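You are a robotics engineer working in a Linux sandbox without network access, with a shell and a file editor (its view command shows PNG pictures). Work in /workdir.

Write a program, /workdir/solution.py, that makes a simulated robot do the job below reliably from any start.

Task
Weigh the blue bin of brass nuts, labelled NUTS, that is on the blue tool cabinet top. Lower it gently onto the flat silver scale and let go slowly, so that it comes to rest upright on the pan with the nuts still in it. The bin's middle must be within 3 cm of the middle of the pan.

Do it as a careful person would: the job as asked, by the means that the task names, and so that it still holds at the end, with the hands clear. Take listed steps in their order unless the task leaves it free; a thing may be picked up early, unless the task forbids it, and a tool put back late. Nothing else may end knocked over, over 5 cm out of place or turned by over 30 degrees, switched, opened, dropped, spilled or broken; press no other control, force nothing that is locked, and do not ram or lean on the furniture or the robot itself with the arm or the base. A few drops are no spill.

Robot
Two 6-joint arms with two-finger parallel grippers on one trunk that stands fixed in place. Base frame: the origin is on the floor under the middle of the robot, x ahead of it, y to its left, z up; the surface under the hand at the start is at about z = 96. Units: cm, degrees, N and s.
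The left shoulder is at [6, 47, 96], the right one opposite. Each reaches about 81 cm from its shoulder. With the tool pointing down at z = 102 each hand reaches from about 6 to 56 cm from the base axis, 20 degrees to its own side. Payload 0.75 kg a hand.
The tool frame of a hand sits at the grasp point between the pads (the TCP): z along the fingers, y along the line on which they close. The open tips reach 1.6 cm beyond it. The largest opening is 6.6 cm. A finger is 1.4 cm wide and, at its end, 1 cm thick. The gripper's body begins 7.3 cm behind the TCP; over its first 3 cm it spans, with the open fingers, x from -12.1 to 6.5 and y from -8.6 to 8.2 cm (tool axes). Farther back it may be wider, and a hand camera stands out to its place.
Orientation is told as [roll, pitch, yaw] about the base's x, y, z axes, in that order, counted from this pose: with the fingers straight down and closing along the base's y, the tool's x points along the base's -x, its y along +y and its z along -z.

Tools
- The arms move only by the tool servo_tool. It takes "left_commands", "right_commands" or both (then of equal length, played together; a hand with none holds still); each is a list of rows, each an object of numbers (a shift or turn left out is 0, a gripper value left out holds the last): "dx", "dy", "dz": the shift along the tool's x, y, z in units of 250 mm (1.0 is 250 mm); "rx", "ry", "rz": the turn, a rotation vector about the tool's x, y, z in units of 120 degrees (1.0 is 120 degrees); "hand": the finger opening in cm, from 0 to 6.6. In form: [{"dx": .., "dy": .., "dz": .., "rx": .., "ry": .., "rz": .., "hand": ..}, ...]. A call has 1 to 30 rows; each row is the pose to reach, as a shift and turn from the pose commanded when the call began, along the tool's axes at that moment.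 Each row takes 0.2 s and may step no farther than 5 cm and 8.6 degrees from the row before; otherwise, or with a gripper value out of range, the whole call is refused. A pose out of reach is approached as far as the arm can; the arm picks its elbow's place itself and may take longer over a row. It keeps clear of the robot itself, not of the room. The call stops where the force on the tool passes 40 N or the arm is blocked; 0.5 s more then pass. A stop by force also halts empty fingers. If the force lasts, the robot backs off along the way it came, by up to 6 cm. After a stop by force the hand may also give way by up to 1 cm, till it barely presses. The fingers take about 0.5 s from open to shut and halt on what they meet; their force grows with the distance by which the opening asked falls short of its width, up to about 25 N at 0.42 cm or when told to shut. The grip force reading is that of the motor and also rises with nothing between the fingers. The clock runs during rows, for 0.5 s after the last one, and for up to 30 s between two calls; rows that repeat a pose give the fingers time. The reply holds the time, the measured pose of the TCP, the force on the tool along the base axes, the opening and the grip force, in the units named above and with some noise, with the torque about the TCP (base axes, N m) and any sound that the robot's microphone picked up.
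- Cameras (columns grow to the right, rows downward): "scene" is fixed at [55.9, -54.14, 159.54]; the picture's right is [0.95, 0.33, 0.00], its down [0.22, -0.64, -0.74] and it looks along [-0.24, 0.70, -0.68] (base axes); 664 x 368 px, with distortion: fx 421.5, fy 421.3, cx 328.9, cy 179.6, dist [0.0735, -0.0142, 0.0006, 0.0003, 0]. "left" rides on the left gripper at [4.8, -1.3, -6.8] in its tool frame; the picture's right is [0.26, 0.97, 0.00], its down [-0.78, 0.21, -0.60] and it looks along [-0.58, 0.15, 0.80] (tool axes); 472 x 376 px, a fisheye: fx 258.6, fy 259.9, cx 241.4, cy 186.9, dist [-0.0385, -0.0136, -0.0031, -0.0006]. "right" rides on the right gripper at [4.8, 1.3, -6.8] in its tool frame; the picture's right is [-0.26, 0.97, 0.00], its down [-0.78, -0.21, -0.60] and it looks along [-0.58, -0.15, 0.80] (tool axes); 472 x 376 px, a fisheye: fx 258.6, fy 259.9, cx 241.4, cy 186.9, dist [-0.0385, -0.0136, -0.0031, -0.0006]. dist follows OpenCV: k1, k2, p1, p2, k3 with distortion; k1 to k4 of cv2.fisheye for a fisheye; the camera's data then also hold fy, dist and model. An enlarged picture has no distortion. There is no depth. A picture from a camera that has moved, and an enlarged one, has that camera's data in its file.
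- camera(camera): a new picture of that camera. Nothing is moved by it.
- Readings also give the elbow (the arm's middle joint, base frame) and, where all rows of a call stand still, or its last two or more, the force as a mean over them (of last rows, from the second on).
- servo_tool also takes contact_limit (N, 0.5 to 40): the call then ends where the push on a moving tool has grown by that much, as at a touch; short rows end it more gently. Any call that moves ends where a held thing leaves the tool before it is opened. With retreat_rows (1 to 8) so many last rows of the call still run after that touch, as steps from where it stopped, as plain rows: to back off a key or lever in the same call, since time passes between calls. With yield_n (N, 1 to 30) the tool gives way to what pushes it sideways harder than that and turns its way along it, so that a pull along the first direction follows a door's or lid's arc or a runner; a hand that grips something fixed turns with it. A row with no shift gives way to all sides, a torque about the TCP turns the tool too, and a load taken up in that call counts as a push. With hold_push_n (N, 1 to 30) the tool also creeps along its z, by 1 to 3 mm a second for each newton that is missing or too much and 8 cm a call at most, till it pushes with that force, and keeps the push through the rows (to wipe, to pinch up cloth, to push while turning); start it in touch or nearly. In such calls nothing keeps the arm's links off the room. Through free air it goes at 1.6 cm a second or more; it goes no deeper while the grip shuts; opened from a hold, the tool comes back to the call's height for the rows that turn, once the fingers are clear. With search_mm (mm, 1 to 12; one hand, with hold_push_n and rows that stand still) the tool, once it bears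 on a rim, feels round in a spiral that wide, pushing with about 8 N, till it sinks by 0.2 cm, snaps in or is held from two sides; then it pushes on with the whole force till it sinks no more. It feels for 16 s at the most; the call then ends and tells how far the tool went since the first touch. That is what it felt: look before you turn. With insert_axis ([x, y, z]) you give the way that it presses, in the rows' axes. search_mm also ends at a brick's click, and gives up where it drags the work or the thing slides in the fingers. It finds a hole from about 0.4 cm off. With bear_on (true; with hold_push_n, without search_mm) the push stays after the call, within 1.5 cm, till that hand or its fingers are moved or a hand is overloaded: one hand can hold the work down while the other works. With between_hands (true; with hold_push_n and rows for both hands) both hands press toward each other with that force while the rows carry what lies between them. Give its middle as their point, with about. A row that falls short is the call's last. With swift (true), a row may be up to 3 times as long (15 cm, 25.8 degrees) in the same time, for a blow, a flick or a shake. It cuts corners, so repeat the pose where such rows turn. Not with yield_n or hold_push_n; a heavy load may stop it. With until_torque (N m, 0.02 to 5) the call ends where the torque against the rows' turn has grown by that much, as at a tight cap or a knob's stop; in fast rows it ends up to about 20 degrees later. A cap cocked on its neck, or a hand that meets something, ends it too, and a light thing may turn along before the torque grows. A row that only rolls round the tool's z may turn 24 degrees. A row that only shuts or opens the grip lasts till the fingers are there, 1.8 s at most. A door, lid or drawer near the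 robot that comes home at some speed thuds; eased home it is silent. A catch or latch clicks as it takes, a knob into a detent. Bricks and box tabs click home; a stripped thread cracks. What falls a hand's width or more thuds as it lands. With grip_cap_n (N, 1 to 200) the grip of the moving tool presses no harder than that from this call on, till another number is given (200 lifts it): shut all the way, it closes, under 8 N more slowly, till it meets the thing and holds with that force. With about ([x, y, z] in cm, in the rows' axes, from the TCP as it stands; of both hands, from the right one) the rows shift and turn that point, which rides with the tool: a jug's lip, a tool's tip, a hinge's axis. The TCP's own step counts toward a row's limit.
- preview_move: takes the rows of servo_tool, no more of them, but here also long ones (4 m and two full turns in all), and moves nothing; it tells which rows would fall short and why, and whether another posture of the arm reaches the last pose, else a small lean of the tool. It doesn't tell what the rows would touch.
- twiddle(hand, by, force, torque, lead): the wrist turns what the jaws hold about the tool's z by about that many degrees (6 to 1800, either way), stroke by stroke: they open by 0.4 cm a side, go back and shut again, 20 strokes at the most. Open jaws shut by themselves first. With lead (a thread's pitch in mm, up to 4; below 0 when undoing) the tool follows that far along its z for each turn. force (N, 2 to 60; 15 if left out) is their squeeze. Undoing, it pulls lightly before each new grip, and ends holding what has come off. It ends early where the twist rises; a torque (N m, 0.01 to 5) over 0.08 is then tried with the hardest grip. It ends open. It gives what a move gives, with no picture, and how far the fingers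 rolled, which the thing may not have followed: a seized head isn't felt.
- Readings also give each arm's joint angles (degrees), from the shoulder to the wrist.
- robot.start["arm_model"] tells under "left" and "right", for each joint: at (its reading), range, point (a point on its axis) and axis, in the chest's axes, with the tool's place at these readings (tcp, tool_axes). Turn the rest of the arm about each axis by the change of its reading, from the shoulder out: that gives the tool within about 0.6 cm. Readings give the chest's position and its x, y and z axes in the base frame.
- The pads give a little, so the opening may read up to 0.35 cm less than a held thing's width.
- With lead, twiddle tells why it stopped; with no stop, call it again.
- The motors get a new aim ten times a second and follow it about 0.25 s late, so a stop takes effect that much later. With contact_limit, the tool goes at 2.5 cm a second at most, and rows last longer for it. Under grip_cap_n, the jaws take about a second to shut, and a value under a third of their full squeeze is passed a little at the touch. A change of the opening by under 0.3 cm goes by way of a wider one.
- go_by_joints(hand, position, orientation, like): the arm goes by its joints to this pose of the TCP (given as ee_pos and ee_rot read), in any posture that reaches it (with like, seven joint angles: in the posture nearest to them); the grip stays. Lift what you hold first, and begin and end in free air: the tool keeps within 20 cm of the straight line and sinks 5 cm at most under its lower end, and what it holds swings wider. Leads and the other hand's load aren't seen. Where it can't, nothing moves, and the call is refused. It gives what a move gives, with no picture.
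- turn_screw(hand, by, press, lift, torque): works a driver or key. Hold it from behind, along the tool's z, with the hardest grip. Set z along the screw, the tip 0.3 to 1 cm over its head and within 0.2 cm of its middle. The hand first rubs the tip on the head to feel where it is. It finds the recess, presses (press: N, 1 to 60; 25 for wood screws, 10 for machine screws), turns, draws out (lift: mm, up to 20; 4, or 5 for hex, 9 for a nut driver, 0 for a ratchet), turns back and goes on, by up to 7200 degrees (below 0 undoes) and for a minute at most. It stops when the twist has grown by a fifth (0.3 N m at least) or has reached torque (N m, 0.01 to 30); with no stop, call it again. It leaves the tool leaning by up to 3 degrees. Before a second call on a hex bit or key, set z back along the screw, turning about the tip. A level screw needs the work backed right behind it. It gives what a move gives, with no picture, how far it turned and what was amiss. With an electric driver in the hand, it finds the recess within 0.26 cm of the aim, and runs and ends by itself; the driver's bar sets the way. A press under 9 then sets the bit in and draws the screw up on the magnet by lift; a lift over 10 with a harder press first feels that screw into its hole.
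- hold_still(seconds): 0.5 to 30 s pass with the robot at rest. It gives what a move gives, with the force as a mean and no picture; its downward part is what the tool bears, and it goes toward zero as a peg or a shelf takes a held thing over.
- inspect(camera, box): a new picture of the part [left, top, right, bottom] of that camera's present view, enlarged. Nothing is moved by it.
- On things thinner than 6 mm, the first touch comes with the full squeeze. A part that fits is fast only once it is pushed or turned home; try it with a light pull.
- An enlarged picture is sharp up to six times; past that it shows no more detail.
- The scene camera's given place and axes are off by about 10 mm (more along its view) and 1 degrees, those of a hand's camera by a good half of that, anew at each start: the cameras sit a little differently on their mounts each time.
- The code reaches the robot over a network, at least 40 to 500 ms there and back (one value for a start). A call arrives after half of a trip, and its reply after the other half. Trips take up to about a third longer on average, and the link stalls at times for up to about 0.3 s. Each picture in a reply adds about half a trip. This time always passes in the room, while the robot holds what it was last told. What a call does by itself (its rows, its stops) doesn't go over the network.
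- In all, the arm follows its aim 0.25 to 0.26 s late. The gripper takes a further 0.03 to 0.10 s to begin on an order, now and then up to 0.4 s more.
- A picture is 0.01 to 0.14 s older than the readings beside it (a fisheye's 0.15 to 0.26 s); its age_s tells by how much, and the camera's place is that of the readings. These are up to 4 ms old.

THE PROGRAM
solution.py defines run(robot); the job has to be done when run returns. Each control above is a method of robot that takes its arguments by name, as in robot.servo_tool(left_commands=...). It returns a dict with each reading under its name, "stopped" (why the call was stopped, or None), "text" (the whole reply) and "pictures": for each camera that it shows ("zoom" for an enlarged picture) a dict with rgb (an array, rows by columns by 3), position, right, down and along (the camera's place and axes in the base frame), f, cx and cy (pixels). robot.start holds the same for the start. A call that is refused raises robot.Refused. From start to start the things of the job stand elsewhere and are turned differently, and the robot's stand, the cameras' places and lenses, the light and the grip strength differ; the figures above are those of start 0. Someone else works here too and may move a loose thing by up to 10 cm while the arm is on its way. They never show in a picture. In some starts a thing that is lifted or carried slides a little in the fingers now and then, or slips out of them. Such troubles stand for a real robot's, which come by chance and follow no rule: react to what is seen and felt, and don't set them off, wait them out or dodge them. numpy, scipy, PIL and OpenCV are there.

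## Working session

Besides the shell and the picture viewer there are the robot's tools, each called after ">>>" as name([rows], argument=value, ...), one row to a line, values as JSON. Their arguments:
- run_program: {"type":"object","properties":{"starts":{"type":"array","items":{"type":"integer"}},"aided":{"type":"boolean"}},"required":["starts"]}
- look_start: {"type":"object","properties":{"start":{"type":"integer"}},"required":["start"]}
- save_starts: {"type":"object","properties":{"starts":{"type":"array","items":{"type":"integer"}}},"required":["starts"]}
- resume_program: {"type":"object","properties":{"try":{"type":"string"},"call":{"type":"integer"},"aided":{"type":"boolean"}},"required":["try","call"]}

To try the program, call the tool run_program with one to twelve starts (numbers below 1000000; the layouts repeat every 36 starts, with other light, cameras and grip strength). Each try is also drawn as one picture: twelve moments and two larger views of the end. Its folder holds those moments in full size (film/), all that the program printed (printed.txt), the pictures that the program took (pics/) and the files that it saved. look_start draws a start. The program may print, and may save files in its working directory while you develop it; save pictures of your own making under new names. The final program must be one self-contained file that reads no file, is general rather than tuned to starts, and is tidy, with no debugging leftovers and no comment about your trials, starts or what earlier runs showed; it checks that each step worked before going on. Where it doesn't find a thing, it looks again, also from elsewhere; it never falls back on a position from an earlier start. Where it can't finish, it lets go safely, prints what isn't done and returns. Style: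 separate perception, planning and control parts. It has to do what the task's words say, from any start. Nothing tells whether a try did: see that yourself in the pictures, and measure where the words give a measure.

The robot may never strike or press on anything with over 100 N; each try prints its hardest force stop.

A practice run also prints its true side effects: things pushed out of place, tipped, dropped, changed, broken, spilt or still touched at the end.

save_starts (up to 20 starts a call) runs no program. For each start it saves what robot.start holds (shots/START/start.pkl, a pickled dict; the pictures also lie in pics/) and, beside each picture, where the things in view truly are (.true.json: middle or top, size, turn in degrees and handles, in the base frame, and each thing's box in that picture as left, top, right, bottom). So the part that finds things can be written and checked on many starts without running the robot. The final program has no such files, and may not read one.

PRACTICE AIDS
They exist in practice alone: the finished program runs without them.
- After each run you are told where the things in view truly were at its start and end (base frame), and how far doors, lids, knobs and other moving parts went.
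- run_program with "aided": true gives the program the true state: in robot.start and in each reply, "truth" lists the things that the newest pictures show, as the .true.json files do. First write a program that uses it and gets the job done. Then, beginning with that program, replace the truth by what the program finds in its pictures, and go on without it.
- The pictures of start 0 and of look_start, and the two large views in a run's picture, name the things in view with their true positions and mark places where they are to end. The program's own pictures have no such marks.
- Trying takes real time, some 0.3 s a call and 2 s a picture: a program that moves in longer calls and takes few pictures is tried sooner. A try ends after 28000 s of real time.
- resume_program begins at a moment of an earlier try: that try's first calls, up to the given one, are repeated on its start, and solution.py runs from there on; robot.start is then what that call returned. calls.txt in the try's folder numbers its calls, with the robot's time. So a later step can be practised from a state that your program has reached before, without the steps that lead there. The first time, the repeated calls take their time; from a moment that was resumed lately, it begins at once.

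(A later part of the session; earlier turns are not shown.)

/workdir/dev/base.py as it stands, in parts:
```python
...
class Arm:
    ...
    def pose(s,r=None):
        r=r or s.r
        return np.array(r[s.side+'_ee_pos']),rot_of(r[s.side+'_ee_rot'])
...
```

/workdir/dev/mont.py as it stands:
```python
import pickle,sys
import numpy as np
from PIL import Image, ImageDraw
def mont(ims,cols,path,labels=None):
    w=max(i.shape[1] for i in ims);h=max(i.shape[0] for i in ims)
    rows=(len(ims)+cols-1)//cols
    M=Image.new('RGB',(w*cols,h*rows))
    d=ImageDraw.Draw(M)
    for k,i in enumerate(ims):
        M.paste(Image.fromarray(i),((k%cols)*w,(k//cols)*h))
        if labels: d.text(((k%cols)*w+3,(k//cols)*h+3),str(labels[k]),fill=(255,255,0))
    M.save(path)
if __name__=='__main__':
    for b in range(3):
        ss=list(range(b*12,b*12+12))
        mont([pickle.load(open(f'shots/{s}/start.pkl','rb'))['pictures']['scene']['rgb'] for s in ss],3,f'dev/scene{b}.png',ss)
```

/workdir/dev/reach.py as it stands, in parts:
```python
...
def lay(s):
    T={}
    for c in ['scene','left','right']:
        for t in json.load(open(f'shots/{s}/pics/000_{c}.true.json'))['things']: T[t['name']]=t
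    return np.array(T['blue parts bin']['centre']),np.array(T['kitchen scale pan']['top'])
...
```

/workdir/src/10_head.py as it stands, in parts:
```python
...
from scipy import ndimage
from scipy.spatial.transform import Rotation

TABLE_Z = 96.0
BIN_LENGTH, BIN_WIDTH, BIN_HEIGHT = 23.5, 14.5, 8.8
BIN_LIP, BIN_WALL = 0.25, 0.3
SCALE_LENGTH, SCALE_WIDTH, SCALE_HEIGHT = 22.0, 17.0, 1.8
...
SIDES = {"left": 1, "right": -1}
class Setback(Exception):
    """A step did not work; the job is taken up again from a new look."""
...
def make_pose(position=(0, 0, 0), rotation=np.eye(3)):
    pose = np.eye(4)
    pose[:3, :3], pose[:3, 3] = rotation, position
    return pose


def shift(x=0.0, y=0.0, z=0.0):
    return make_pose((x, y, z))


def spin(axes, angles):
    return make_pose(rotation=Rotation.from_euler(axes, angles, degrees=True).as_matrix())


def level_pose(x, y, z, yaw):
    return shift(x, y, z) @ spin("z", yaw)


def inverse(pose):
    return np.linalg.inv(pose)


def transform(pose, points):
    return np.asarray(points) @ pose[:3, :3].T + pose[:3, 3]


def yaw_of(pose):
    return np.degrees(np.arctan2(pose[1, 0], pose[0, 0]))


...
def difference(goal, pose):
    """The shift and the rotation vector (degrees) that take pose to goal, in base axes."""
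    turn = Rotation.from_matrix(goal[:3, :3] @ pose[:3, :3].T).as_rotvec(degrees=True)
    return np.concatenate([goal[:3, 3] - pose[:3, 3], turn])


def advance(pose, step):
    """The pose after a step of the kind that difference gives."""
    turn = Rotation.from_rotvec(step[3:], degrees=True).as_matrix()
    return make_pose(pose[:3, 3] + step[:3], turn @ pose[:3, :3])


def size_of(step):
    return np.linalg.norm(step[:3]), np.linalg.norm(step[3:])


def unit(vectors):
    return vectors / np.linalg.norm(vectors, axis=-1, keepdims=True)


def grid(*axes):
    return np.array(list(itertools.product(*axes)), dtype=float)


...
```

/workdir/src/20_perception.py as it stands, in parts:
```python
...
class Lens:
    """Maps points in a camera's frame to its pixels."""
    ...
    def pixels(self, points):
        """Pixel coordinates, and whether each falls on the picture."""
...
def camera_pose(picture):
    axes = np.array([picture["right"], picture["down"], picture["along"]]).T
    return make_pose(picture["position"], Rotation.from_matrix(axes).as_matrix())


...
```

View /workdir/dev/scene2.png

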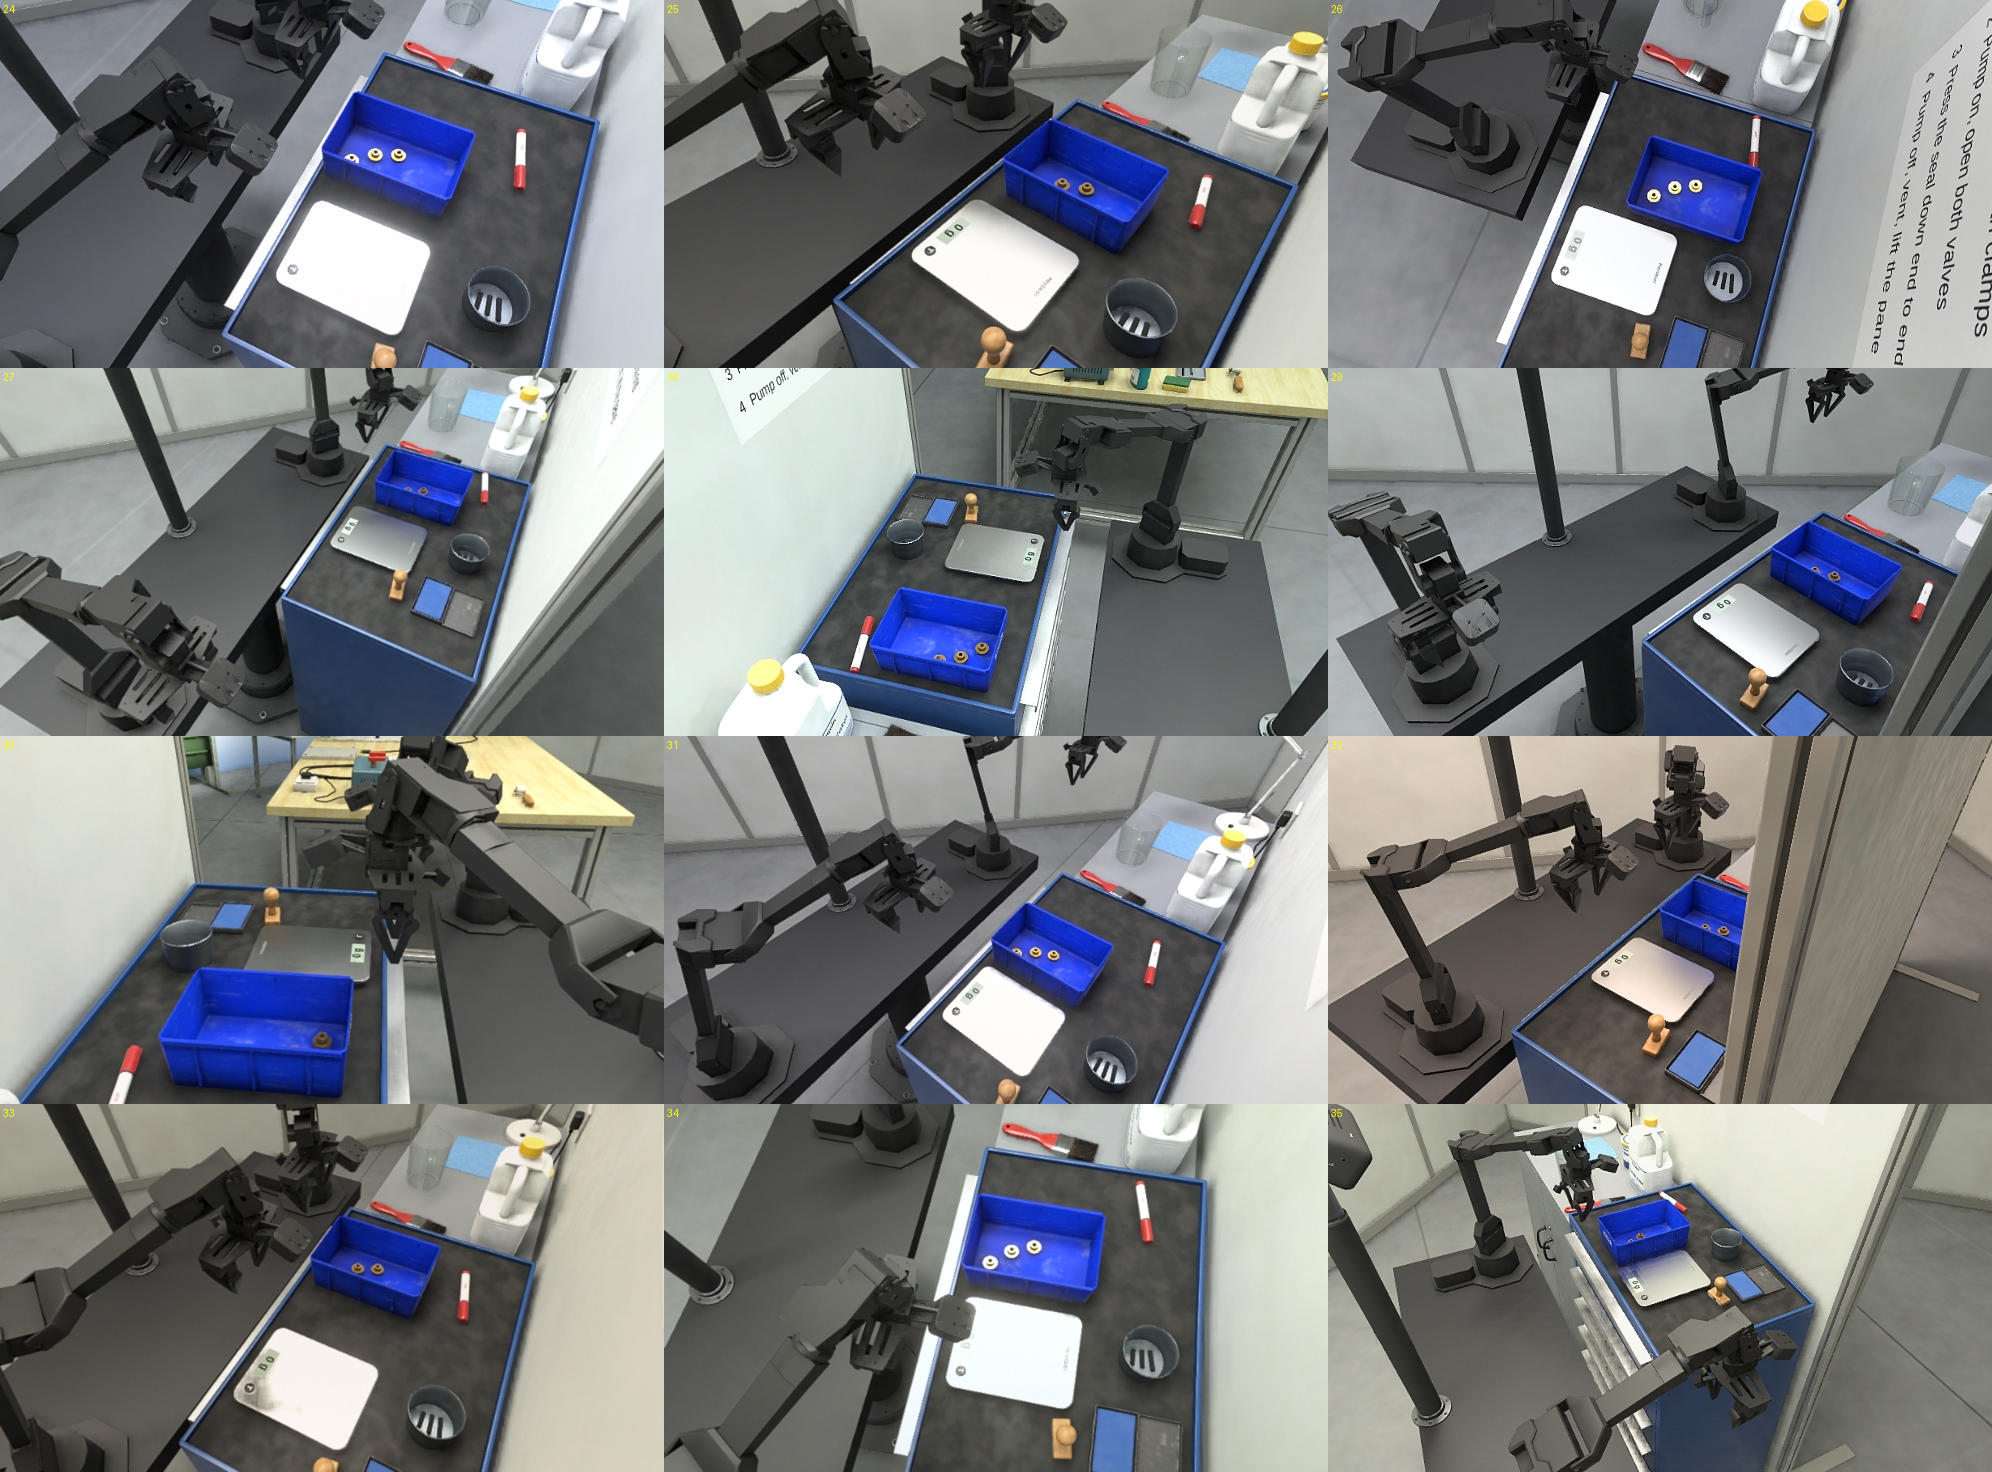

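```bash
cd /workdir && sed -n '62,200p' runs/007_start0/solution.py; cat runs/007_start13/printed.txt | cut -c1-150; cat runs/007_start26/printed.txt | cut -c1-150; cat runs/004_start22/pics/001_zoom.json
```

```text
        if ex: print('    ',ex)
def frame(yaw,phi,sg,lean=0):
    return turn([0,0,1],yaw)@turn([0,1,0],-lean)@turn([1,0,0],-sg*phi)@turn([0,0,1],-sg*90)@DOWN
def brief(a,tag):
    r=a.r;k=a.side;b=thing(r,'blue parts bin');p=thing(r,'kitchen scale pan')
    print(tag,r['time'],r[k+'_ee_pos'],r[k+'_ee_rot'],'w',r[k+'_width'],r[k+'_finger_force'],'| bin',b and (b['centre'],b['yaw'],b['tilt'],b['foot_top_z'][0]),'pan',p and p['top'],[l for l in r['text'].split('\n') if not l.startswith(('left','right','chest','time'))])
def run(robot):
    s=robot.start
    b=np.array(thing(s,'blue parts bin')['centre']); p=np.array(thing(s,'kitchen scale pan')['top'])
    def gp(c,yaw,z): return np.array([c[0],c[1],z])+turn([0,0,1],yaw)@[-11.6,0,0]
    best=None
    for side,sg in(('left',1),('right',-1)):
        for phi in range(10,62,2):
            d=max(np.linalg.norm(gp(c,y,z)-20*frame(y,phi,sg)[:,2]-[6,47*sg,96]) for c,y,z in((b,0,107),(p+[.4,1.5,0],-14,106.5)))
            if d<59:
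                if best is None or phi<best[0]: best=(phi,side,sg)
                break
    phi,side,sg=best; print(best)
    a=Arm(robot,side); o=Arm(robot,'left' if sg<0 else 'right')
    o.move([28,-sg*50,118])
    for i in range(3):
        t=thing(robot.camera(camera='scene'),'blue parts bin'); b=np.array(t['centre']); y=t['yaw']+90
        g=gp(b,y,102.5); R=frame(y,phi,sg)
        a.move(g+[0,sg*5,9],R,hand=5); brief(a,'above')
        if np.linalg.norm(thing(a.r,'blue parts bin')['centre']-b)<.5: break
    a.move(g+[0,0,4],step=1); brief(a,'near')
    a.move(g,step=1,hold=2); brief(a,'down')
    a.move(g,hand=0,hold=5); brief(a,'shut')
    a.move(g+[0,0,4.5],frame(y,phi,sg,6),step=.5,hold=2); brief(a,'lift')
    p=np.array(thing(robot.camera(camera='scene'),'kitchen scale pan')['top'])
    q=gp(p+[.4,1.5,0],-14,107); g=a.p.copy()
    a.move([q[0],g[1],107],step=1); brief(a,'x')
    for f in (.25,.5,.75,1):
        a.move([q[0],g[1]+f*(q[1]-g[1]),107],frame(y+f*(-14-y),phi,sg,6),step=1); brief(a,'carry')
    a.r=robot.hold_still(seconds=5); brief(a,'hold')
    for z in (105.5,104.5,104):
        a.move([q[0],q[1],z],frame(-14,phi,sg,6 if z>105 else 2),step=.2); brief(a,'lower')
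    for w in (.35,.7,1.2,2,4): a.move(a.p,hand=w)
    brief(a,'open')
    a.move(a.p+[0,sg*5,9],step=1); brief(a,'up')
(50, 'left', 1)
above 9.3 [38.29, 25.04, 110.85] [-0.5, -48.8, -89.3] w 5.02 0.0 | bin ([50.1, 19.8, 100.4], -90.0, 0, 96.0) pan [51.8, -10.1, 97.8] []
near 11.8 [38.57, 20.04, 106.45] [0.6, -49.1, -90.4] w 5.02 0.0 | bin ([50.1, 19.8, 100.4], -90.0, 0, 96.0) pan [51.8, -10.1, 97.8] []
down 13.8 [38.51, 20.0, 102.49] [0.6, -49.2, -90.5] w 5.02 0.0 | bin ([50.1, 19.8, 100.4], -90.0, 0, 96.0) pan [51.8, -10.1, 97.8] []
shut 16.2 [38.54, 19.95, 102.47] [2.1, -49.2, -92.3] w 0.35 27.6 | bin ([49.7, 18.8, 100.4], -95.0, 0, 96.0) pan [51.8, -10.1, 97.8] []
lift 19.1 [38.62, 19.94, 104.74] [4.5, -47.9, -93.3] w 0.26 27.9 | bin ([49.8, 19.8, 102.1], -90.0, 3, 97.1) pan [51.8, -10.1, 97.8] []
x 21.1 [40.57, 19.98, 106.01] [6.9, -48.5, -94.9] w 0.26 27.9 | bin ([51.8, 19.8, 103.7], -90.0, 1, 99.0) pan [51.8, -10.1, 97.8] []
carry 23.4 [40.71, 13.79, 105.66] [7.2, -48.3, -98.6] w 0.26 28.0 | bin ([51.9, 13.0, 103.4], -93.0, 1, 98.8) pan [51.8, -10.1, 97.8] []
carry 25.8 [40.84, 7.34, 105.58] [6.6, -48.1, -101.6] w 0.26 27.9 | bin ([52.0, 5.9, 103.2], -97.0, 1, 98.5) pan [51.8, -10.1, 97.8] []
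carry 28.2 [40.97, 0.86, 105.34] [7.1, -48.0, -105.4] w 0.26 28.3 | bin ([52.1, -1.1, 103.1], -100.0, 1, 98.4) pan [51.8, -10.1, 97.8] []
carry 30.6 [41.03, -5.65, 105.06] [6.6, -47.9, -108.5] w 0.26 27.4 | bin ([52.0, -8.2, 102.7], -103.0, 1, 98.0) pan [51.8, -10.1, 97.8] []
hold 36.3 [41.07, -5.72, 105.11] [6.8, -48.0, -108.7] w 0.26 27.9 | bin ([52.0, -8.3, 102.8], -103.0, 1, 98.1) pan [51.8, -10.1, 97.8] []
lower 38.9 [41.22, -5.88, 104.35] [7.7, -48.9, -109.4] w 0.26 28.3 | bin ([52.2, -8.6, 102.2], -104.0, 0, 97.8) pan [51.8, -10.1, 97.8] []
lower 41.1 [41.23, -5.56, 104.33] [5.8, -49.0, -108.9] w 0.31 27.8 | bin ([52.1, -8.5, 102.2], -105.0, 0, 97.8) pan [51.8, -10.1, 97.8] []
lower 42.6 [41.3, -5.65, 104.34] [5.8, -49.6, -108.8] w 0.31 28.1 | bin ([52.1, -8.6, 102.2], -105.0, 0, 97.8) pan [51.8, -10.1, 97.8] []
open 50.1 [41.31, -5.65, 104.42] [6.3, -49.5, -109.5] w 3.99 0.1 | bin ([52.2, -8.6, 102.2], -105.0, 0, 97.8) pan [51.8, -10.1, 97.8] []
up 53.3 [41.01, -0.95, 109.51] [3.8, -49.0, -107.7] w 3.99 0.2 | bin ([51.9, -7.7, 102.2], -106.0, 0, 97.8) pan [51.8, -10.1, 97.8] []
(10, 'right', -1)
above 6.0 [44.05, -51.49, 111.52] [-0.1, -10.2, 89.8] w 4.97 0.1 | bin ([55.7, -46.6, 100.4], -90.0, 0, 96.0) pan [46.8, -63.9, 97.8] []
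near 8.5 [44.48, -46.63, 105.7] [1.5, -10.4, 89.7] w 4.97 0.1 | bin ([55.7, -46.6, 100.4], -90.0, 0, 96.0) pan [46.8, -63.9, 97.8] []
down 10.4 [44.37, -46.55, 101.79] [1.1, -10.4, 89.4] w 4.97 0.0 | bin ([55.7, -46.6, 100.4], -90.0, 0, 96.0) pan [46.8, -63.9, 97.8] []
shut 12.6 [44.42, -46.54, 102.21] [0.1, -10.4, 89.7] w 0.38 33.1 | bin ([55.8, -46.5, 100.6], -90.0, 1, 96.0) pan [46.8, -63.9, 97.8] []
lift 15.5 [44.23, -46.53, 105.26] [-3.1, -10.4, 90.4] w 0.26 33.1 | bin ([55.6, -46.4, 103.8], -89.0, 0, 99.4) pan [46.8, -63.9, 97.8] []
x 18.6 [36.24, -46.68, 106.24] [-4.4, -10.4, 90.5] w 0.26 33.4 | bin ([47.6, -46.7, 105.0], -89.0, 1, 100.4) pan [46.8, -63.9, 97.8] []
carry 20.3 [35.96, -49.79, 106.23] [-4.5, -10.2, 87.2] w 0.26 32.8 | bin ([47.3, -50.5, 105.0], -93.0, 1, 100.4) pan [46.8, -63.9, 97.8] []
carry 22.1 [35.63, -53.03, 106.71] [-5.4, -10.3, 83.7] w 0.26 32.5 | bin ([46.9, -54.4, 105.6], -96.0, 2, 100.9) pan [46.8, -63.9, 97.8] []
carry 23.8 [35.55, -56.23, 106.75] [-5.4, -10.5, 80.3] w 0.26 32.7 | bin ([46.7, -58.2, 105.7], -100.0, 2, 100.9) pan [46.8, -63.9, 97.8] []
carry 25.5 [35.78, -59.42, 106.75] [-5.3, -10.4, 76.7] w 0.26 33.0 | bin ([46.7, -62.1, 105.6], -103.0, 1, 100.9) pan [46.8, -63.9, 97.8] []
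hold 31.2 [35.83, -59.48, 106.82] [-5.4, -10.4, 76.7] w 0.26 32.8 | bin ([46.8, -62.2, 105.7], -103.0, 2, 101.0) pan [46.8, -63.9, 97.8] []
lower 33.7 [35.84, -59.55, 105.5] [-5.6, -10.4, 76.9] w 0.26 33.5 | bin ([46.8, -62.2, 104.5], -103.0, 2, 99.7) pan [46.8, -63.9, 97.8] []
lower 35.7 [35.69, -59.51, 104.24] [-2.0, -10.4, 76.2] w 0.26 32.9 | bin ([46.6, -62.1, 102.5], -103.0, 2, 97.8) pan [46.8, -63.9, 97.8] []
lower 37.2 [35.82, -59.59, 104.16] [-2.1, -10.4, 76.2] w 0.25 32.6 | bin ([46.7, -62.2, 102.5], -103.0, 1, 97.8) pan [46.8, -63.9, 97.8] []
open 44.1 [35.82, -59.57, 104.19] [-2.1, -10.4, 76.2] w 3.99 0.0 | bin ([46.8, -62.2, 102.2], -103.0, 0, 97.8) pan [46.8, -63.9, 97.8] []
up 47.2 [35.92, -64.48, 112.86] [-2.1, -10.3, 76.2] w 3.99 0.0 | bin ([46.8, -62.2, 102.2], -103.0, 0, 97.8) pan [46.8, -63.9, 97.8] []
{"position": [65.75, -48.74, 146.22], "right": [0.9067, 0.4218, 0.0], "down": [0.2277, -0.4896, -0.8417], "along": [-0.355, 0.7632, -0.54], "f": 1335.5, "cx": 143.6, "cy": 128.9, "age_s": 0.035}
```

```bash
cd /workdir && cat > src/30_planning.py <<'E'


# ---------------------------------------------------------------- planning

SHOULDER = np.array([6.0, 47.0, 96.0])
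LINK_LENGTH, WRIST_TO_TCP = 30.3, 20.0
LONGEST_REACH, SHORTEST_REACH, GREATEST_BEND = 59.2, 25.0, 121.0
DOWN = make_pose(rotation=np.diag([-1.0, 1.0, -1.0]))
HAND_CAMERA, GAZE_ANGLE = np.array([4.8, 0.0, -6.8]), 16.0
CARRY_Z = TABLE_Z + SCALE_HEIGHT + 2.0
STANDOFF = 7.0


def skeleton(side, hand):
    """Shoulder, elbow, wrist and TCP of an arm whose hand has this pose."""
    shoulder = SHOULDER * [1, SIDES[side], 1]
    wrist = transform(hand, [0, 0, -WRIST_TO_TCP])
    along = unit(wrist - shoulder)
    rise = np.sqrt(max(LINK_LENGTH ** 2 - np.sum((wrist - shoulder) ** 2) / 4, 0))
    elbow = (shoulder + wrist) / 2 + rise * unit([0, 0, 1] - along * along[2])
    return np.array([shoulder, elbow, wrist, hand[:3, 3]])


def reachable(side, hand):
    shoulder, elbow, wrist, tcp = skeleton(side, hand)
    bend = np.degrees(np.arccos(unit(wrist - elbow) @ unit(tcp - wrist)))
    return (SHORTEST_REACH < np.linalg.norm(wrist - shoulder) < LONGEST_REACH
            and bend < GREATEST_BEND)


def chain(points, count=8):
    """Points along the line that joins the given ones."""
    return np.concatenate([np.linspace(a, b, count) for a, b in zip(points, points[1:])])


def gaze(eye, target):
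    """The hand's pose that puts its camera at eye and shows target above the fingertips."""
    x, y, z = target - eye
    yaw, slope = np.degrees([np.arctan2(y, x), np.arctan2(np.hypot(x, y), -z)])
    return shift(*eye) @ spin("ZY", (yaw, GAZE_ANGLE - slope)) @ DOWN @ shift(*-HAND_CAMERA)


def plan_lookout(side, targets, scene_eye, keep_clear=()):
    """A pose from which this hand sees the targets without being in anything's way."""
    middle = np.mean(targets, axis=0)
    sight_lines = np.concatenate([chain([target, scene_eye], 25) for target in targets])
    options = []
    for eye in grid(range(14, 39, 6), SIDES[side] * np.arange(-12, 61, 6), (126, 132, 138)):
        hand = gaze(eye, middle)
        if not reachable(side, hand) or SIDES[side] * (eye[1] - middle[1]) < 0:
            continue
        body = chain(skeleton(side, hand))
        ranges = np.linalg.norm(targets - eye, axis=1)
        steepness = np.degrees(np.arcsin((eye[2] - middle[2]) / np.linalg.norm(eye - middle)))
        spread = np.degrees(np.arccos(unit(targets - eye) @ unit(middle - eye))).max()
        cost = (ranges.max() / 4 + abs(steepness - 48) / 3 + max(spread - 15, 0)
                + max(18 - cdist(body, sight_lines).min(), 0))
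        if len(keep_clear):
            cost += 5 * max(24 - cdist(body, keep_clear).min(), 0)
        options.append((cost, hand))
    return min(options, key=lambda option: option[0])[1]


def grip_on_wall(side, tilt):
    """The hand's pose in the bin's frame: astride the near end wall, leaning to its own side."""
    depth = np.interp(tilt, (45, 55), (2.3, 1.2))
    return (shift(-(BIN_LENGTH - BIN_WALL) / 2, 0, BIN_HEIGHT - depth)
            @ spin("XZ", (-SIDES[side] * tilt, -SIDES[side] * 90)) @ DOWN)


def plan_route(start, goal):
    """Level poses of the bin, just above the scale: up, in line with the goal, then across."""
    first = level_pose(*start[:2, 3], CARRY_Z, yaw_of(start))
    last = level_pose(*goal[:2, 3], CARRY_Z, yaw_of(goal))
    corner = level_pose(last[0, 3], first[1, 3], CARRY_Z, yaw_of(start))
    route = [first]
    for end in (corner, last):
        begin, step = route[-1], difference(end, route[-1])
        count = int(np.ceil((size_of(step)[0] - 1.0) / 7.0))
        route += [advance(begin, step * k / count) for k in range(1, count + 1)]
    return route + [last]


@dataclass
class Carry:
    side: str
    tilt: float
    grip: np.ndarray
    goal: np.ndarray


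def plan_carry(start, goal):
    """The arm and grip that take the bin from start to goal with the least lean, if any."""
    poses = [start, goal, *plan_route(start, goal)]
    for tilt, side in itertools.product(range(15, 55, 3), SIDES):
        grip = grip_on_wall(side, tilt)
        hands = [pose @ grip for pose in poses] + [shift(z=2.0) @ poses[2] @ grip]
        if all(reachable(side, hand) for hand in hands):
            return Carry(side, tilt, grip, goal)
    return None
E
sed -i 's/^from scipy.spatial.transform import Rotation/from scipy.spatial.distance import cdist\nfrom scipy.spatial.transform import Rotation/' src/10_head.py
cat > dev/lib.py <<'E'
import pickle,sys,time,glob,json
sys.path.insert(0,'/workdir/dev')
for _f in sorted(glob.glob('/workdir/src/*.py')): exec(compile(open(_f).read(),_f,'exec'))
np.set_printoptions(suppress=True,linewidth=200,precision=2)
from reach import lay
from mont import mont
E
cat > dev/t_plan.py <<'E'
exec(open('/workdir/dev/lib.py').read())
for s in range(36):
    st=pickle.load(open(f'shots/{s}/start.pkl','rb'))
    b,p=lay(s); B=level_pose(b[0],b[1],96,0); G=level_pose(p[0]+.4,p[1]+1.5,97.8,-14)
    t=time.time()
    c=plan_carry(B,G)
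    eye=st['pictures']['scene']['position']
    T=np.array([b,p])
    other='left' if c.side=='right' else 'right'
    clear=np.concatenate([chain(skeleton(c.side,h@P@c.grip)) for P in (B,G) for h in (np.eye(4),shift(z=8))])
    o=plan_lookout(other,T,eye,clear); h=plan_lookout(c.side,T,eye,chain(skeleton(other,o)))
    sl=np.concatenate([chain([q,eye],25) for q in T])
    out=[]
    for a in range(0,360,45):
        B2=shift(10*np.cos(np.radians(a)),10*np.sin(np.radians(a)))@B
        if B2[1,3]-p[1]<16.5: out.append('.'); continue
        c2=plan_carry(B2,G)
        if c2: out.append(c2.side[0]+str(c2.tilt))
        else:
            P=level_pose(p[0],p[1]+19,96,0); c3,c4=plan_carry(B2,P),plan_carry(P,G)
            out.append('(%s %s)'%(c3 and c3.side[0]+str(c3.tilt),c4 and c4.side[0]+str(c4.tilt)))
    print(s,c.side,c.tilt,T[:,:2].ravel().round(),'obs',o[:3,3].round(),'%.0f %.0f'%(cdist(chain(skeleton(other,o)),sl).min(),cdist(chain(skeleton(other,o)),clear).min()),'hold',h[:3,3].round(),'%.0f'%cdist(chain(skeleton(c.side,h)),sl).min(),' '.join(out))
print(time.time()-t)
E
python3 dev/t_plan.py
```

```text
0 left 39 [ 39.  18.  42. -14.] obs [ 19. -24. 135.] 30 28 hold [ 24.  30. 134.] 38 l39 l39 l39 l39 l39 r36 r30 l39
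1 left 15 [40. 30. 42. -6.] obs [ 23. -23. 135.] 36 28 hold [ 39.  46. 124.] 17 l15 l15 l15 l15 l15 l15 l15 l15
2 right 45 [ 40.  14.  42. -17.] obs [ 39.  34. 129.] 17 29 hold [ 19. -25. 134.] 28 l48 l48 l48 l48 r45 r27 r21 r36
3 left 15 [44. 32. 42. 13.] obs [ 34.  -4. 124.] 21 24 hold [ 39.  46. 123.] 19 l15 l15 l15 l15 l15 . . .
4 left 42 [49. 16. 52. -7.] obs [ 26. -13. 129.] 31 24 hold [ 22.  10. 124.] 10 l42 l42 l42 l42 l42 . . .
5 left 39 [ 42.  14.  42. -14.] obs [ 34. -29. 129.] 33 25 hold [ 20.  14. 128.] 6 l39 l39 l39 l39 l39 r24 r21 l39
6 left 45 [ 39.  16.  42. -17.] obs [ 19. -24. 134.] 33 27 hold [ 38.  34. 129.] 10 l45 l45 l45 l45 l45 r30 r24 r39
7 right 48 [ 45.  13.  42. -21.] obs [ 39.  46. 125.] 19 36 hold [ 24. -30. 134.] 33 (l15 r15) (l15 r15) (l15 r15) (l15 r15) r42 r24 r24 r42
8 right 15 [ 46.  -5.  47. -28.] obs [ 35.  17. 129.] 18 25 hold [ 26. -27. 128.] 31 r27 r36 r30 r24 r15 . . .
9 right 27 [ 44.   5.  42. -31.] obs [ 18.  23. 135.] 5 31 hold [ 21. -17. 128.] 22 r45 (l39 r15) r51 r39 r21 r15 r15 r21
10 right 15 [ 45.  -1.  47. -21.] obs [ 25.  18. 129.] 39 24 hold [ 27. -16. 122.] 22 r33 r42 r39 r30 r15 . . .
11 left 42 [ 49.  26.  47. -12.] obs [ 30. -29. 135.] 36 32 hold [ 40.  46. 125.] 13 l42 l42 l42 l42 l42 l42 l42 l42
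12 left 36 [ 40.  18.  42. -13.] obs [ 19. -24. 135.] 35 28 hold [ 39.  34. 124.] 9 l36 l36 l36 l36 l36 r33 r27 l36
13 left 51 [ 50.  20.  52. -10.] obs [ 36. -23. 129.] 32 24 hold [ 22.  10. 124.] 11 l51 l51 l51 l51 l51 l51 l51 l51
14 left 15 [43. 39. 42.  3.] obs [ 18. -17. 136.] 23 33 hold [ 21.  23. 128.] 23 l15 l15 l15 l15 l15 l15 l15 l15
15 left 15 [46. 34. 47. -2.] obs [ 19. -18. 135.] 31 31 hold [ 21.  18. 128.] 30 l15 l15 l15 l15 l15 l15 l15 l15
16 left 42 [54. 22. 52. -7.] obs [ 31. -18. 129.] 32 25 hold [ 22.  11. 124.] 11 l42 l42 l42 l42 l42 l42 l42 l42
17 left 18 [42. 27. 42. -6.] obs [ 24. -23. 135.] 30 28 hold [ 34.  40. 129.] 33 l18 l18 l18 l18 l18 l18 l18 l18
18 right 36 [ 49.   6.  47. -24.] obs [ 25.  18. 129.] 24 24 hold [ 27. -16. 128.] 28 (l33 r15) (l27 r15) (l27 r15) r51 r33 r15 r15 r36
19 left 15 [40. 25. 44. -3.] obs [ 24. -17. 129.] 28 24 hold [ 34.  35. 128.] 27 l15 l15 l15 l15 l15 l15 l15 l15
20 left 45 [ 46.  20.  47. -13.] obs [ 25. -24. 135.] 35 29 hold [ 39.  46. 125.] 15 l45 l45 l45 l45 l45 l45 r42 l45
21 left 24 [49. 20. 47. -5.] obs [ 35. -23. 129.] 37 27 hold [ 21.  16. 129.] 20 l24 l24 l24 l24 l24 l24 . l24
22 left 15 [48. 17. 47. -2.] obs [ 30. -18. 129.] 27 25 hold [ 33.  15. 122.] 24 l15 l15 l15 l15 l15 . . .
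23 left 15 [49. 22. 52.  3.] obs [ 31. -12. 129.] 33 25 hold [ 33.  16. 122.] 25 l15 l15 l15 l15 l15 . . .
24 left 39 [49. 14. 52. -7.] obs [ 26. -14. 129.] 27 24 hold [ 42.  18. 122.] 17 l39 l39 l39 l39 l39 . . .
25 left 15 [48. 20. 47. -1.] obs [ 35. -17. 129.] 24 24 hold [ 41.  23. 122.] 21 l15 l15 l15 l15 l15 . . .
26 right 15 [ 56. -47.  47. -64.] obs [ 34.  -2. 125.] 54 48 hold [ 33. -59. 122.] 18 r15 r15 r15 r15 r15 . . .
27 left 15 [44. 32. 42. 12.] obs [ 25.  -5. 124.] 22 24 hold [ 27.  23. 122.] 23 l15 l15 l15 l15 l15 . . .
28 right 39 [ 48.   7.  47. -24.] obs [ 20.  18. 130.] 18 27 hold [ 27. -16. 128.] 21 (l30 r15) (l27 r15) (l27 r15) r51 r33 r15 r15 r36
29 left 15 [53. 27. 52.  4.] obs [ 31. -12. 129.] 32 26 hold [ 32.  26. 128.] 32 l15 l15 l15 l15 l15 . . .
30 left 18 [48. 21. 47. -4.] obs [ 20. -13. 129.] 40 25 hold [ 27.  16. 128.] 21 l18 l18 l18 l18 l18 l18 . l18
31 left 42 [50. 10. 52. -8.] obs [ 31. -19. 129.] 28 24 hold [ 38.  13. 122.] 22 l42 l42 l42 l42 l42 . . .
32 right 18 [ 44.   1.  42. -19.] obs [ 34.  22. 129.] 38 27 hold [ 27. -11. 122.] 26 r36 r45 r42 r27 r15 . . .
33 right 39 [ 41.  12.  42. -18.] obs [ 34.  28. 129.] 33 25 hold [ 19. -25. 134.] 32 l48 l48 l48 l48 r36 r21 r15 r33
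34 left 24 [45. 12. 47. -6.] obs [ 25. -18. 129.] 21 25 hold [ 32.  14. 122.] 17 l24 l24 l24 l24 l24 . . .
35 left 15 [47. 23. 47.  6.] obs [ 20.  -7. 124.] 12 25 hold [ 41.  29. 122.] 21 l15 l15 l15 l15 l15 . . .
0.10794639587402344
```

```bash
cd /workdir && cat > src/40_control.py <<'E'


# ----------------------------------------------------------------- control

TRAVEL, CAREFUL, CREEP = 3.5, 1.2, 0.2
WIDE_OPEN = 6.6


class Link:
    """The robot, with the readings of its latest reply."""

    def __init__(self, robot):
        self.robot, self.readings = robot, dict(robot.start)

    def call(self, control, **arguments):
        reply = getattr(self.robot, control)(**arguments)
        self.readings.update(reply)
        return reply

    def hand_pose(self, side):
        position, angles = self.readings[f"{side}_ee_pos"], self.readings[f"{side}_ee_rot"]
        return shift(*position) @ spin("xyz", angles) @ DOWN


class Arm:
    """One arm. Its joints are soft, so every move is reckoned from the measured pose."""

    def __init__(self, link, side):
        self.link, self.side = link, side
        self.aim = self.pose

    @property
    def pose(self):
        return self.link.hand_pose(self.side)

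    @property
    def width(self):
        return self.link.readings[f"{self.side}_width"]

    def play(self, aims, openings):
        rows = []
        for aim, opening in zip(aims, openings):
            relative = inverse(self.aim) @ aim
            values = difference(relative, np.eye(4)) / np.repeat([25, 120], 3)
            rows.append(dict(zip(("dx", "dy", "dz", "rx", "ry", "rz"), values.tolist())))
            if opening is not None:
                rows[-1]["hand"] = float(opening)
        reply = self.link.call("servo_tool", **{f"{self.side}_commands": rows})
        if reply["stopped"]:
            self.aim = self.pose
            raise Setback(f"the {self.side} arm was stopped ({reply['stopped']})")
        self.aim = aims[-1]

    def nudge(self, step, pace):
        """Changes the aim by step, easing in and out, by at most pace cm a row."""
        distance, angle = size_of(step)
        count = int(np.pi / 2 * max(distance / pace, angle / min(3 * pace, 5.5))) + 1
        parts = (1 - np.cos(np.linspace(0, np.pi, count + 1)[1:])) / 2
        aims = [advance(self.aim, step * part) for part in (*parts, 1.0)]
        for first in range(0, len(aims), 30):
            self.play(aims[first:first + 30], itertools.repeat(None))

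    def move(self, goal, pace, tolerance=(np.inf, np.inf), tries=4):
        """Goes to goal and corrects what is left, until it is within tolerance (cm, degrees)."""
        for _ in range(tries):
            self.nudge(difference(goal, self.pose), pace)
            if np.all(np.less(size_of(difference(goal, self.pose)), tolerance)):
                return

    def set_fingers(self, *openings):
        self.play([self.aim] * len(openings), openings)
E
cat > dev/collect.py <<'E'


import pickle
def thing(r,name):
    for t in r.get('truth',[]):
        if t['name']==name: return t
def run(robot):
    link=Link(robot); s=robot.start
    arms={k:Arm(link,k) for k in SIDES}
    b=np.array(thing(s,'blue parts bin')['centre']); p=np.array(thing(s,'kitchen scale pan')['top'])
    B=level_pose(b[0],b[1],96,0); G=level_pose(p[0]+.4,p[1]+1.5,97.8,-14)
    c=plan_carry(B,G); eye=s['pictures']['scene']['position']; T=np.array([b,p])
    other='left' if c.side=='right' else 'right'
    clear=np.concatenate([chain(skeleton(c.side,h@P@c.grip)) for P in (B,G) for h in (np.eye(4),shift(z=8))])
    o=plan_lookout(other,T,eye,clear); h=plan_lookout(c.side,T,eye,chain(skeleton(other,o)))
    arms[other].move(o,TRAVEL); arms[c.side].move(h,TRAVEL)
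    out={'start':s,'side':c.side,'err':[difference(o,arms[other].pose),difference(h,arms[c.side].pose)]}
    pts=np.concatenate([q+grid((-16,16),(-13,13),(0,))*[1,1,0]+[0,0,z-q[2]] for q,z in ((b,96),(b,106),(p,96),(p,107))])
    for cam in ('scene','left','right'):
        r=link.call('camera',camera=cam); out[cam]=r
        pic=r['pictures'][cam]
        px,_=Lens(pic).pixels(transform(inverse(camera_pose(pic)),pts))
        size=Lens(pic).size
        box=[int(v) for v in (*np.clip(px.min(0),0,size),*np.clip(px.max(0),0,size))]
        out[cam+'_zoom']=link.call('inspect',camera=cam,box=box); out[cam+'_box']=box
    pickle.dump(out,open('data.pkl','wb'))
E
cat src/*.py dev/collect.py > solution.py
```

```text
(no output)
```

>>> run_program(starts=[5,8,9,13,24,32], aided=true)

```text
start 5: the program ran to its end; ended at 14 s after 8 calls; force stops 0; side effects: none; picture: runs/009_start5/film.png
truly, at the start (base frame, cm): blue parts bin middle [42.4, 13.7, 100.4], turned -90.0 degrees; kitchen scale pan top [41.8, -13.8, 97.8], turned -90.0 degrees; kitchen scale tare button middle [31.4, -19.3, 97.9], slid to -0.0 (shut 0.0, open 0.2); kitchen scale middle [40.0, -13.8, 96.9], turned -90.0 degrees; measuring jug middle [38.0, 54.0, 97.2], turned -70.0 degrees; brass thumb nut middle [34.8, 11.4, 97.2], turned -80.0 degrees; brass thumb nut middle [38.4, 14.6, 97.2], turned -85.0 degrees; rubber stamp middle [50.0, -26.8, 99.9], turned -80.0 degrees; top blue tool cabinet drawer middle [38.1, -7.0, 84.1], slid to 0.0 (shut 0.0, open 37.5); brass thumb nut middle [42.5, 16.4, 97.2], turned -96.0 degrees; blue polishing cloth middle [50.3, 75.3, 90.1]; scrap tin middle [62.0, -10.8, 99.0], turned -90.0 degrees; paint brush middle [39.0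, 36.0, 90.8], turned -10.0 degrees; ink pad middle [62.0, -25.8, 96.8], turned -90.0 degrees; lid middle [64.0, 57.5, 100.6], turned -90.0 degrees; parts wash tub middle [64.0, 57.5, 95.4], turned -90.0 degrees
truly, at the end (base frame, cm): blue parts bin middle [42.4, 13.7, 100.4], turned -90.0 degrees; kitchen scale pan top [41.8, -13.8, 97.8], turned -90.0 degrees; kitchen scale tare button middle [31.4, -19.3, 97.9], slid to -0.0 (shut 0.0, open 0.2); rubber stamp middle [50.0, -26.8, 99.9], turned -80.0 degrees; brass thumb nut middle [34.8, 11.4, 97.2], turned -80.0 degrees; kitchen scale middle [40.0, -13.8, 96.9], turned -90.0 degrees; brass thumb nut middle [38.4, 14.6, 97.2], turned -85.0 degrees; brass thumb nut middle [42.5, 16.4, 97.2], turned -96.0 degrees; ink pad middle [62.0, -25.8, 96.8], turned -90.0 degrees
truly, parts that move: kitchen scale tare button slides from 0 (shut) to 2 (open) mm: -0 at the start, -0 to -0 on the way, -0 at the end; top blue tool cabinet drawer slides from 0 (shut) to 375 (open) mm: 0 at the start, 0 to 0 on the way, 0 at the end

start 8: the program ran to its end; ended at 10 s after 8 calls; force stops 0; side effects: none; picture: runs/009_start8/film.png
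truly, at the start (base frame, cm): blue parts bin middle [45.9, -4.6, 100.4], turned -90.0 degrees; kitchen scale pan top [46.8, -27.9, 97.8], turned -90.0 degrees; kitchen scale tare button middle [36.4, -33.4, 97.9], slid to -0.0 (shut 0.0, open 0.2); measuring jug middle [43.0, 49.0, 97.2], turned -70.0 degrees; kitchen scale middle [45.0, -27.9, 96.9], turned -90.0 degrees; brass thumb nut middle [38.3, -6.9, 97.2], turned -80.0 degrees; rubber stamp middle [55.0, -40.9, 99.9], turned -80.0 degrees; paint brush middle [44.0, 31.0, 90.8], turned -10.0 degrees; brass thumb nut middle [41.9, -3.7, 97.2], turned -85.0 degrees; top blue tool cabinet drawer middle [43.1, -12.0, 84.1], slid to 0.0 (shut 0.0, open 37.5); lid middle [67.0, 35.0, 116.0], turned -90.0 degrees; scrap tin middle [67.0, -24.9, 99.0], turned -90.0 degrees; ink pad middle [67.0, -39.1, 96.8], turned -90.0 degrees; distilled water jug middle [67.0, 35.0, 103.4], turned -90.0 degrees; lid middle [69.0, 52.5, 100.6], turned -90.0 degrees; blue polishing cloth middle [55.3, 70.3, 90.1]
truly, at the end (base frame, cm): blue parts bin middle [45.9, -4.6, 100.4], turned -90.0 degrees; kitchen scale pan top [46.8, -27.9, 97.8], turned -90.0 degrees; kitchen scale tare button middle [36.4, -33.4, 97.9], slid to -0.0 (shut 0.0, open 0.2); kitchen scale middle [45.0, -27.9, 96.9], turned -90.0 degrees; brass thumb nut middle [38.3, -6.9, 97.2], turned -80.0 degrees; brass thumb nut middle [41.9, -3.7, 97.2], turned -85.0 degrees; brass thumb nut middle [46.0, -1.9, 97.2], turned -96.0 degrees; lid middle [67.0, 35.0, 116.0], turned -90.0 degrees; paint brush middle [44.0, 31.0, 90.8], turned -10.0 degrees; rubber stamp middle [55.0, -40.9, 99.9], turned -80.0 degrees
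truly, parts that move: kitchen scale tare button slides from 0 (shut) to 2 (open) mm: -0 at the start, -0 to -0 on the way, -0 at the end; top blue tool cabinet drawer slides from 0 (shut) to 375 (open) mm: 0 at the start, 0 to 0 on the way, 0 at the end

start 9: the program ran to its end; ended at 8 s after 8 calls; force stops 0; side effects: none; picture: runs/009_start9/film.png
truly, at the start (base frame, cm): blue parts bin middle [43.6, 4.9, 100.4], turned -90.0 degrees; kitchen scale pan top [41.8, -31.1, 97.8], turned -90.0 degrees; measuring jug middle [38.0, 44.0, 97.2], turned -70.0 degrees; kitchen scale tare button middle [31.4, -36.6, 97.9], slid to -0.0 (shut 0.0, open 0.2); kitchen scale middle [40.0, -31.1, 96.9], turned -90.0 degrees; brass thumb nut middle [36.0, 2.6, 97.2], turned -80.0 degrees; top blue tool cabinet drawer middle [38.1, -17.0, 84.1], slid to 0.0 (shut 0.0, open 37.5); paint brush middle [39.0, 26.0, 90.8], turned -10.0 degrees; rubber stamp middle [50.0, -44.1, 99.9], turned -80.0 degrees; lid middle [62.0, 30.0, 116.0], turned -90.0 degrees; lid middle [64.0, 47.5, 100.6], turned -90.0 degrees; blue polishing cloth middle [50.3, 65.3, 90.1]; distilled water jug middle [62.0, 30.0, 103.4], turned -90.0 degrees; scrap tin middle [62.0, -28.1, 99.0], turned -90.0 degrees; parts wash tub middle [64.0, 47.5, 95.4], turned -90.0 degrees; ink pad middle [62.0, -43.1, 96.8], turned -90.0 degrees
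truly, at the end (base frame, cm): blue parts bin middle [43.6, 4.9, 100.4], turned -90.0 degrees; kitchen scale pan top [41.8, -31.1, 97.8], turned -90.0 degrees; kitchen scale tare button middle [31.4, -36.6, 97.9], slid to -0.0 (shut 0.0, open 0.2); kitchen scale middle [40.0, -31.1, 96.9], turned -90.0 degrees; brass thumb nut middle [36.0, 2.6, 97.2], turned -80.0 degrees; brass thumb nut middle [39.6, 5.8, 97.2], turned -85.0 degrees
truly, parts that move: kitchen scale tare button slides from 0 (shut) to 2 (open) mm: -0 at the start, -0 to -0 on the way, -0 at the end; top blue tool cabinet drawer slides from 0 (shut) to 375 (open) mm: 0 at the start, 0 to 0 on the way, 0 at the end

start 13: the program ran to its end; ended at 14 s after 8 calls; force stops 0; side effects: none; picture: runs/009_start13/film.png
truly, at the start (base frame, cm): blue parts bin middle [50.1, 19.8, 100.4], turned -90.0 degrees; kitchen scale pan top [51.8, -10.1, 97.8], turned -90.0 degrees; kitchen scale tare button middle [41.4, -15.6, 97.9], slid to -0.0 (shut 0.0, open 0.2); kitchen scale middle [50.0, -10.1, 96.9], turned -90.0 degrees; measuring jug middle [48.0, 59.0, 97.2], turned -70.0 degrees; top blue tool cabinet drawer middle [48.1, -2.0, 84.1], slid to 0.0 (shut 0.0, open 37.5); rubber stamp middle [60.0, -23.1, 99.9], turned -80.0 degrees; brass thumb nut middle [46.1, 20.7, 97.2], turned -85.0 degrees; paint brush middle [49.0, 41.0, 90.8], turned -10.0 degrees
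truly, at the end (base frame, cm): blue parts bin middle [50.1, 19.8, 100.4], turned -90.0 degrees; kitchen scale pan top [51.8, -10.1, 97.8], turned -90.0 degrees; kitchen scale tare button middle [41.4, -15.6, 97.9], slid to -0.0 (shut 0.0, open 0.2); brass thumb nut middle [46.1, 20.7, 97.2], turned -85.0 degrees; kitchen scale middle [50.0, -10.1, 96.9], turned -90.0 degrees; rubber stamp middle [60.0, -23.1, 99.9], turned -80.0 degrees; brass thumb nut middle [50.2, 22.5, 97.2], turned -96.0 degrees
truly, parts that move: kitchen scale tare button slides from 0 (shut) to 2 (open) mm: -0 at the start, -0 to -0 on the way, -0 at the end; top blue tool cabinet drawer slides from 0 (shut) to 375 (open) mm: 0 at the start, 0 to 0 on the way, 0 at the end

start 24: the program ran to its end; ended at 10 s after 8 calls; force stops 0; side effects: none; picture: runs/009_start24/film.png
truly, at the start (base frame, cm): blue parts bin middle [48.9, 14.4, 100.4], turned -90.0 degrees; kitchen scale pan top [51.8, -6.8, 97.8], turned -90.0 degrees; brass thumb nut middle [41.3, 12.1, 97.2], turned -80.0 degrees; kitchen scale tare button middle [41.4, -12.3, 97.9], slid to -0.0 (shut 0.0, open 0.2); brass thumb nut middle [44.9, 15.3, 97.2], turned -85.0 degrees; brass thumb nut middle [49.0, 17.1, 97.2], turned -96.0 degrees; kitchen scale middle [50.0, -6.8, 96.9], turned -90.0 degrees; top blue tool cabinet drawer middle [48.1, 8.0, 84.1], slid to 0.0 (shut 0.0, open 37.5); rubber stamp middle [60.0, -19.8, 99.9], turned -80.0 degrees; marker pen middle [70.0, 26.2, 96.9], turned -78.0 degrees
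truly, at the end (base frame, cm): blue parts bin middle [48.9, 14.4, 100.4], turned -90.0 degrees; kitchen scale pan top [51.8, -6.8, 97.8], turned -90.0 degrees; brass thumb nut middle [44.9, 15.3, 97.2], turned -85.0 degrees; brass thumb nut middle [41.3, 12.1, 97.2], turned -80.0 degrees; brass thumb nut middle [49.0, 17.1, 97.2], turned -96.0 degrees; kitchen scale tare button middle [41.4, -12.3, 97.9], slid to -0.0 (shut 0.0, open 0.2); kitchen scale middle [50.0, -6.8, 96.9], turned -90.0 degrees; marker pen middle [70.0, 26.2, 96.9], turned -78.0 degrees; top blue tool cabinet drawer middle [48.1, 8.0, 84.1], slid to 0.0 (shut 0.0, open 37.5); seal offcut middle [70.4, -3.8, 96.7], turned -90.0 degrees; scrap tin middle [72.0, -3.8, 99.0], turned -90.0 degrees; rubber stamp middle [60.0, -19.8, 99.9], turned -80.0 degrees
truly, parts that move: kitchen scale tare button slides from 0 (shut) to 2 (open) mm: -0 at the start, -0 to -0 on the way, -0 at the end; top blue tool cabinet drawer slides from 0 (shut) to 375 (open) mm: 0 at the start, 0 to 0 on the way, 0 at the end

start 32: the program ran to its end; ended at 9 s after 8 calls; force stops 0; side effects: none; picture: runs/009_start32/film.png
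truly, at the start (base frame, cm): blue parts bin middle [44.5, 0.7, 100.4], turned -90.0 degrees; kitchen scale pan top [41.8, -19.0, 97.8], turned -90.0 degrees; kitchen scale tare button middle [31.4, -24.5, 97.9], slid to -0.0 (shut 0.0, open 0.2); brass thumb nut middle [36.9, -1.6, 97.2], turned -80.0 degrees; brass thumb nut middle [40.5, 1.6, 97.2], turned -85.0 degrees; kitchen scale middle [40.0, -19.0, 96.9], turned -90.0 degrees; brass thumb nut middle [44.6, 3.4, 97.2], turned -96.0 degrees; rubber stamp middle [50.0, -32.0, 99.9], turned -80.0 degrees; top blue tool cabinet drawer middle [38.1, -12.0, 84.1], slid to 0.0 (shut 0.0, open 37.5); paint brush middle [39.0, 31.0, 90.8], turned -10.0 degrees; marker pen middle [60.0, 14.0, 96.9], turned -78.0 degrees; ink pad middle [62.0, -31.0, 96.8], turned -90.0 degrees; scrap tin middle [62.0, -16.0, 99.0], turned -90.0 degrees; lid middle [62.0, 35.0, 116.0], turned -90.0 degrees
truly, at the end (base frame, cm): blue parts bin middle [44.5, 0.7, 100.4], turned -90.0 degrees; kitchen scale pan top [41.8, -19.0, 97.8], turned -90.0 degrees; kitchen scale tare button middle [31.4, -24.5, 97.9], slid to -0.0 (shut 0.0, open 0.2); brass thumb nut middle [36.9, -1.6, 97.2], turned -80.0 degrees; kitchen scale middle [40.0, -19.0, 96.9], turned -90.0 degrees; brass thumb nut middle [40.5, 1.6, 97.2], turned -85.0 degrees; brass thumb nut middle [44.6, 3.4, 97.2], turned -96.0 degrees; rubber stamp middle [50.0, -32.0, 99.9], turned -80.0 degrees; top blue tool cabinet drawer middle [38.1, -12.0, 84.1], slid to 0.0 (shut 0.0, open 37.5); paint brush middle [39.0, 31.0, 90.8], turned -10.0 degrees; distilled water jug middle [62.0, 35.0, 103.4], turned -90.0 degrees; measuring jug middle [38.0, 49.0, 97.2], turned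 -70.0 degrees; scrap tin middle [62.0, -16.0, 99.0], turned -90.0 degrees; marker pen middle [60.0, 14.0, 96.9], turned -78.0 degrees
truly, parts that move: kitchen scale tare button slides from 0 (shut) to 2 (open) mm: -0 at the start, -0 to -0 on the way, -0 at the end; top blue tool cabinet drawer slides from 0 (shut) to 375 (open) mm: 0 at the start, 0 to 0 on the way, 0 at the end
```

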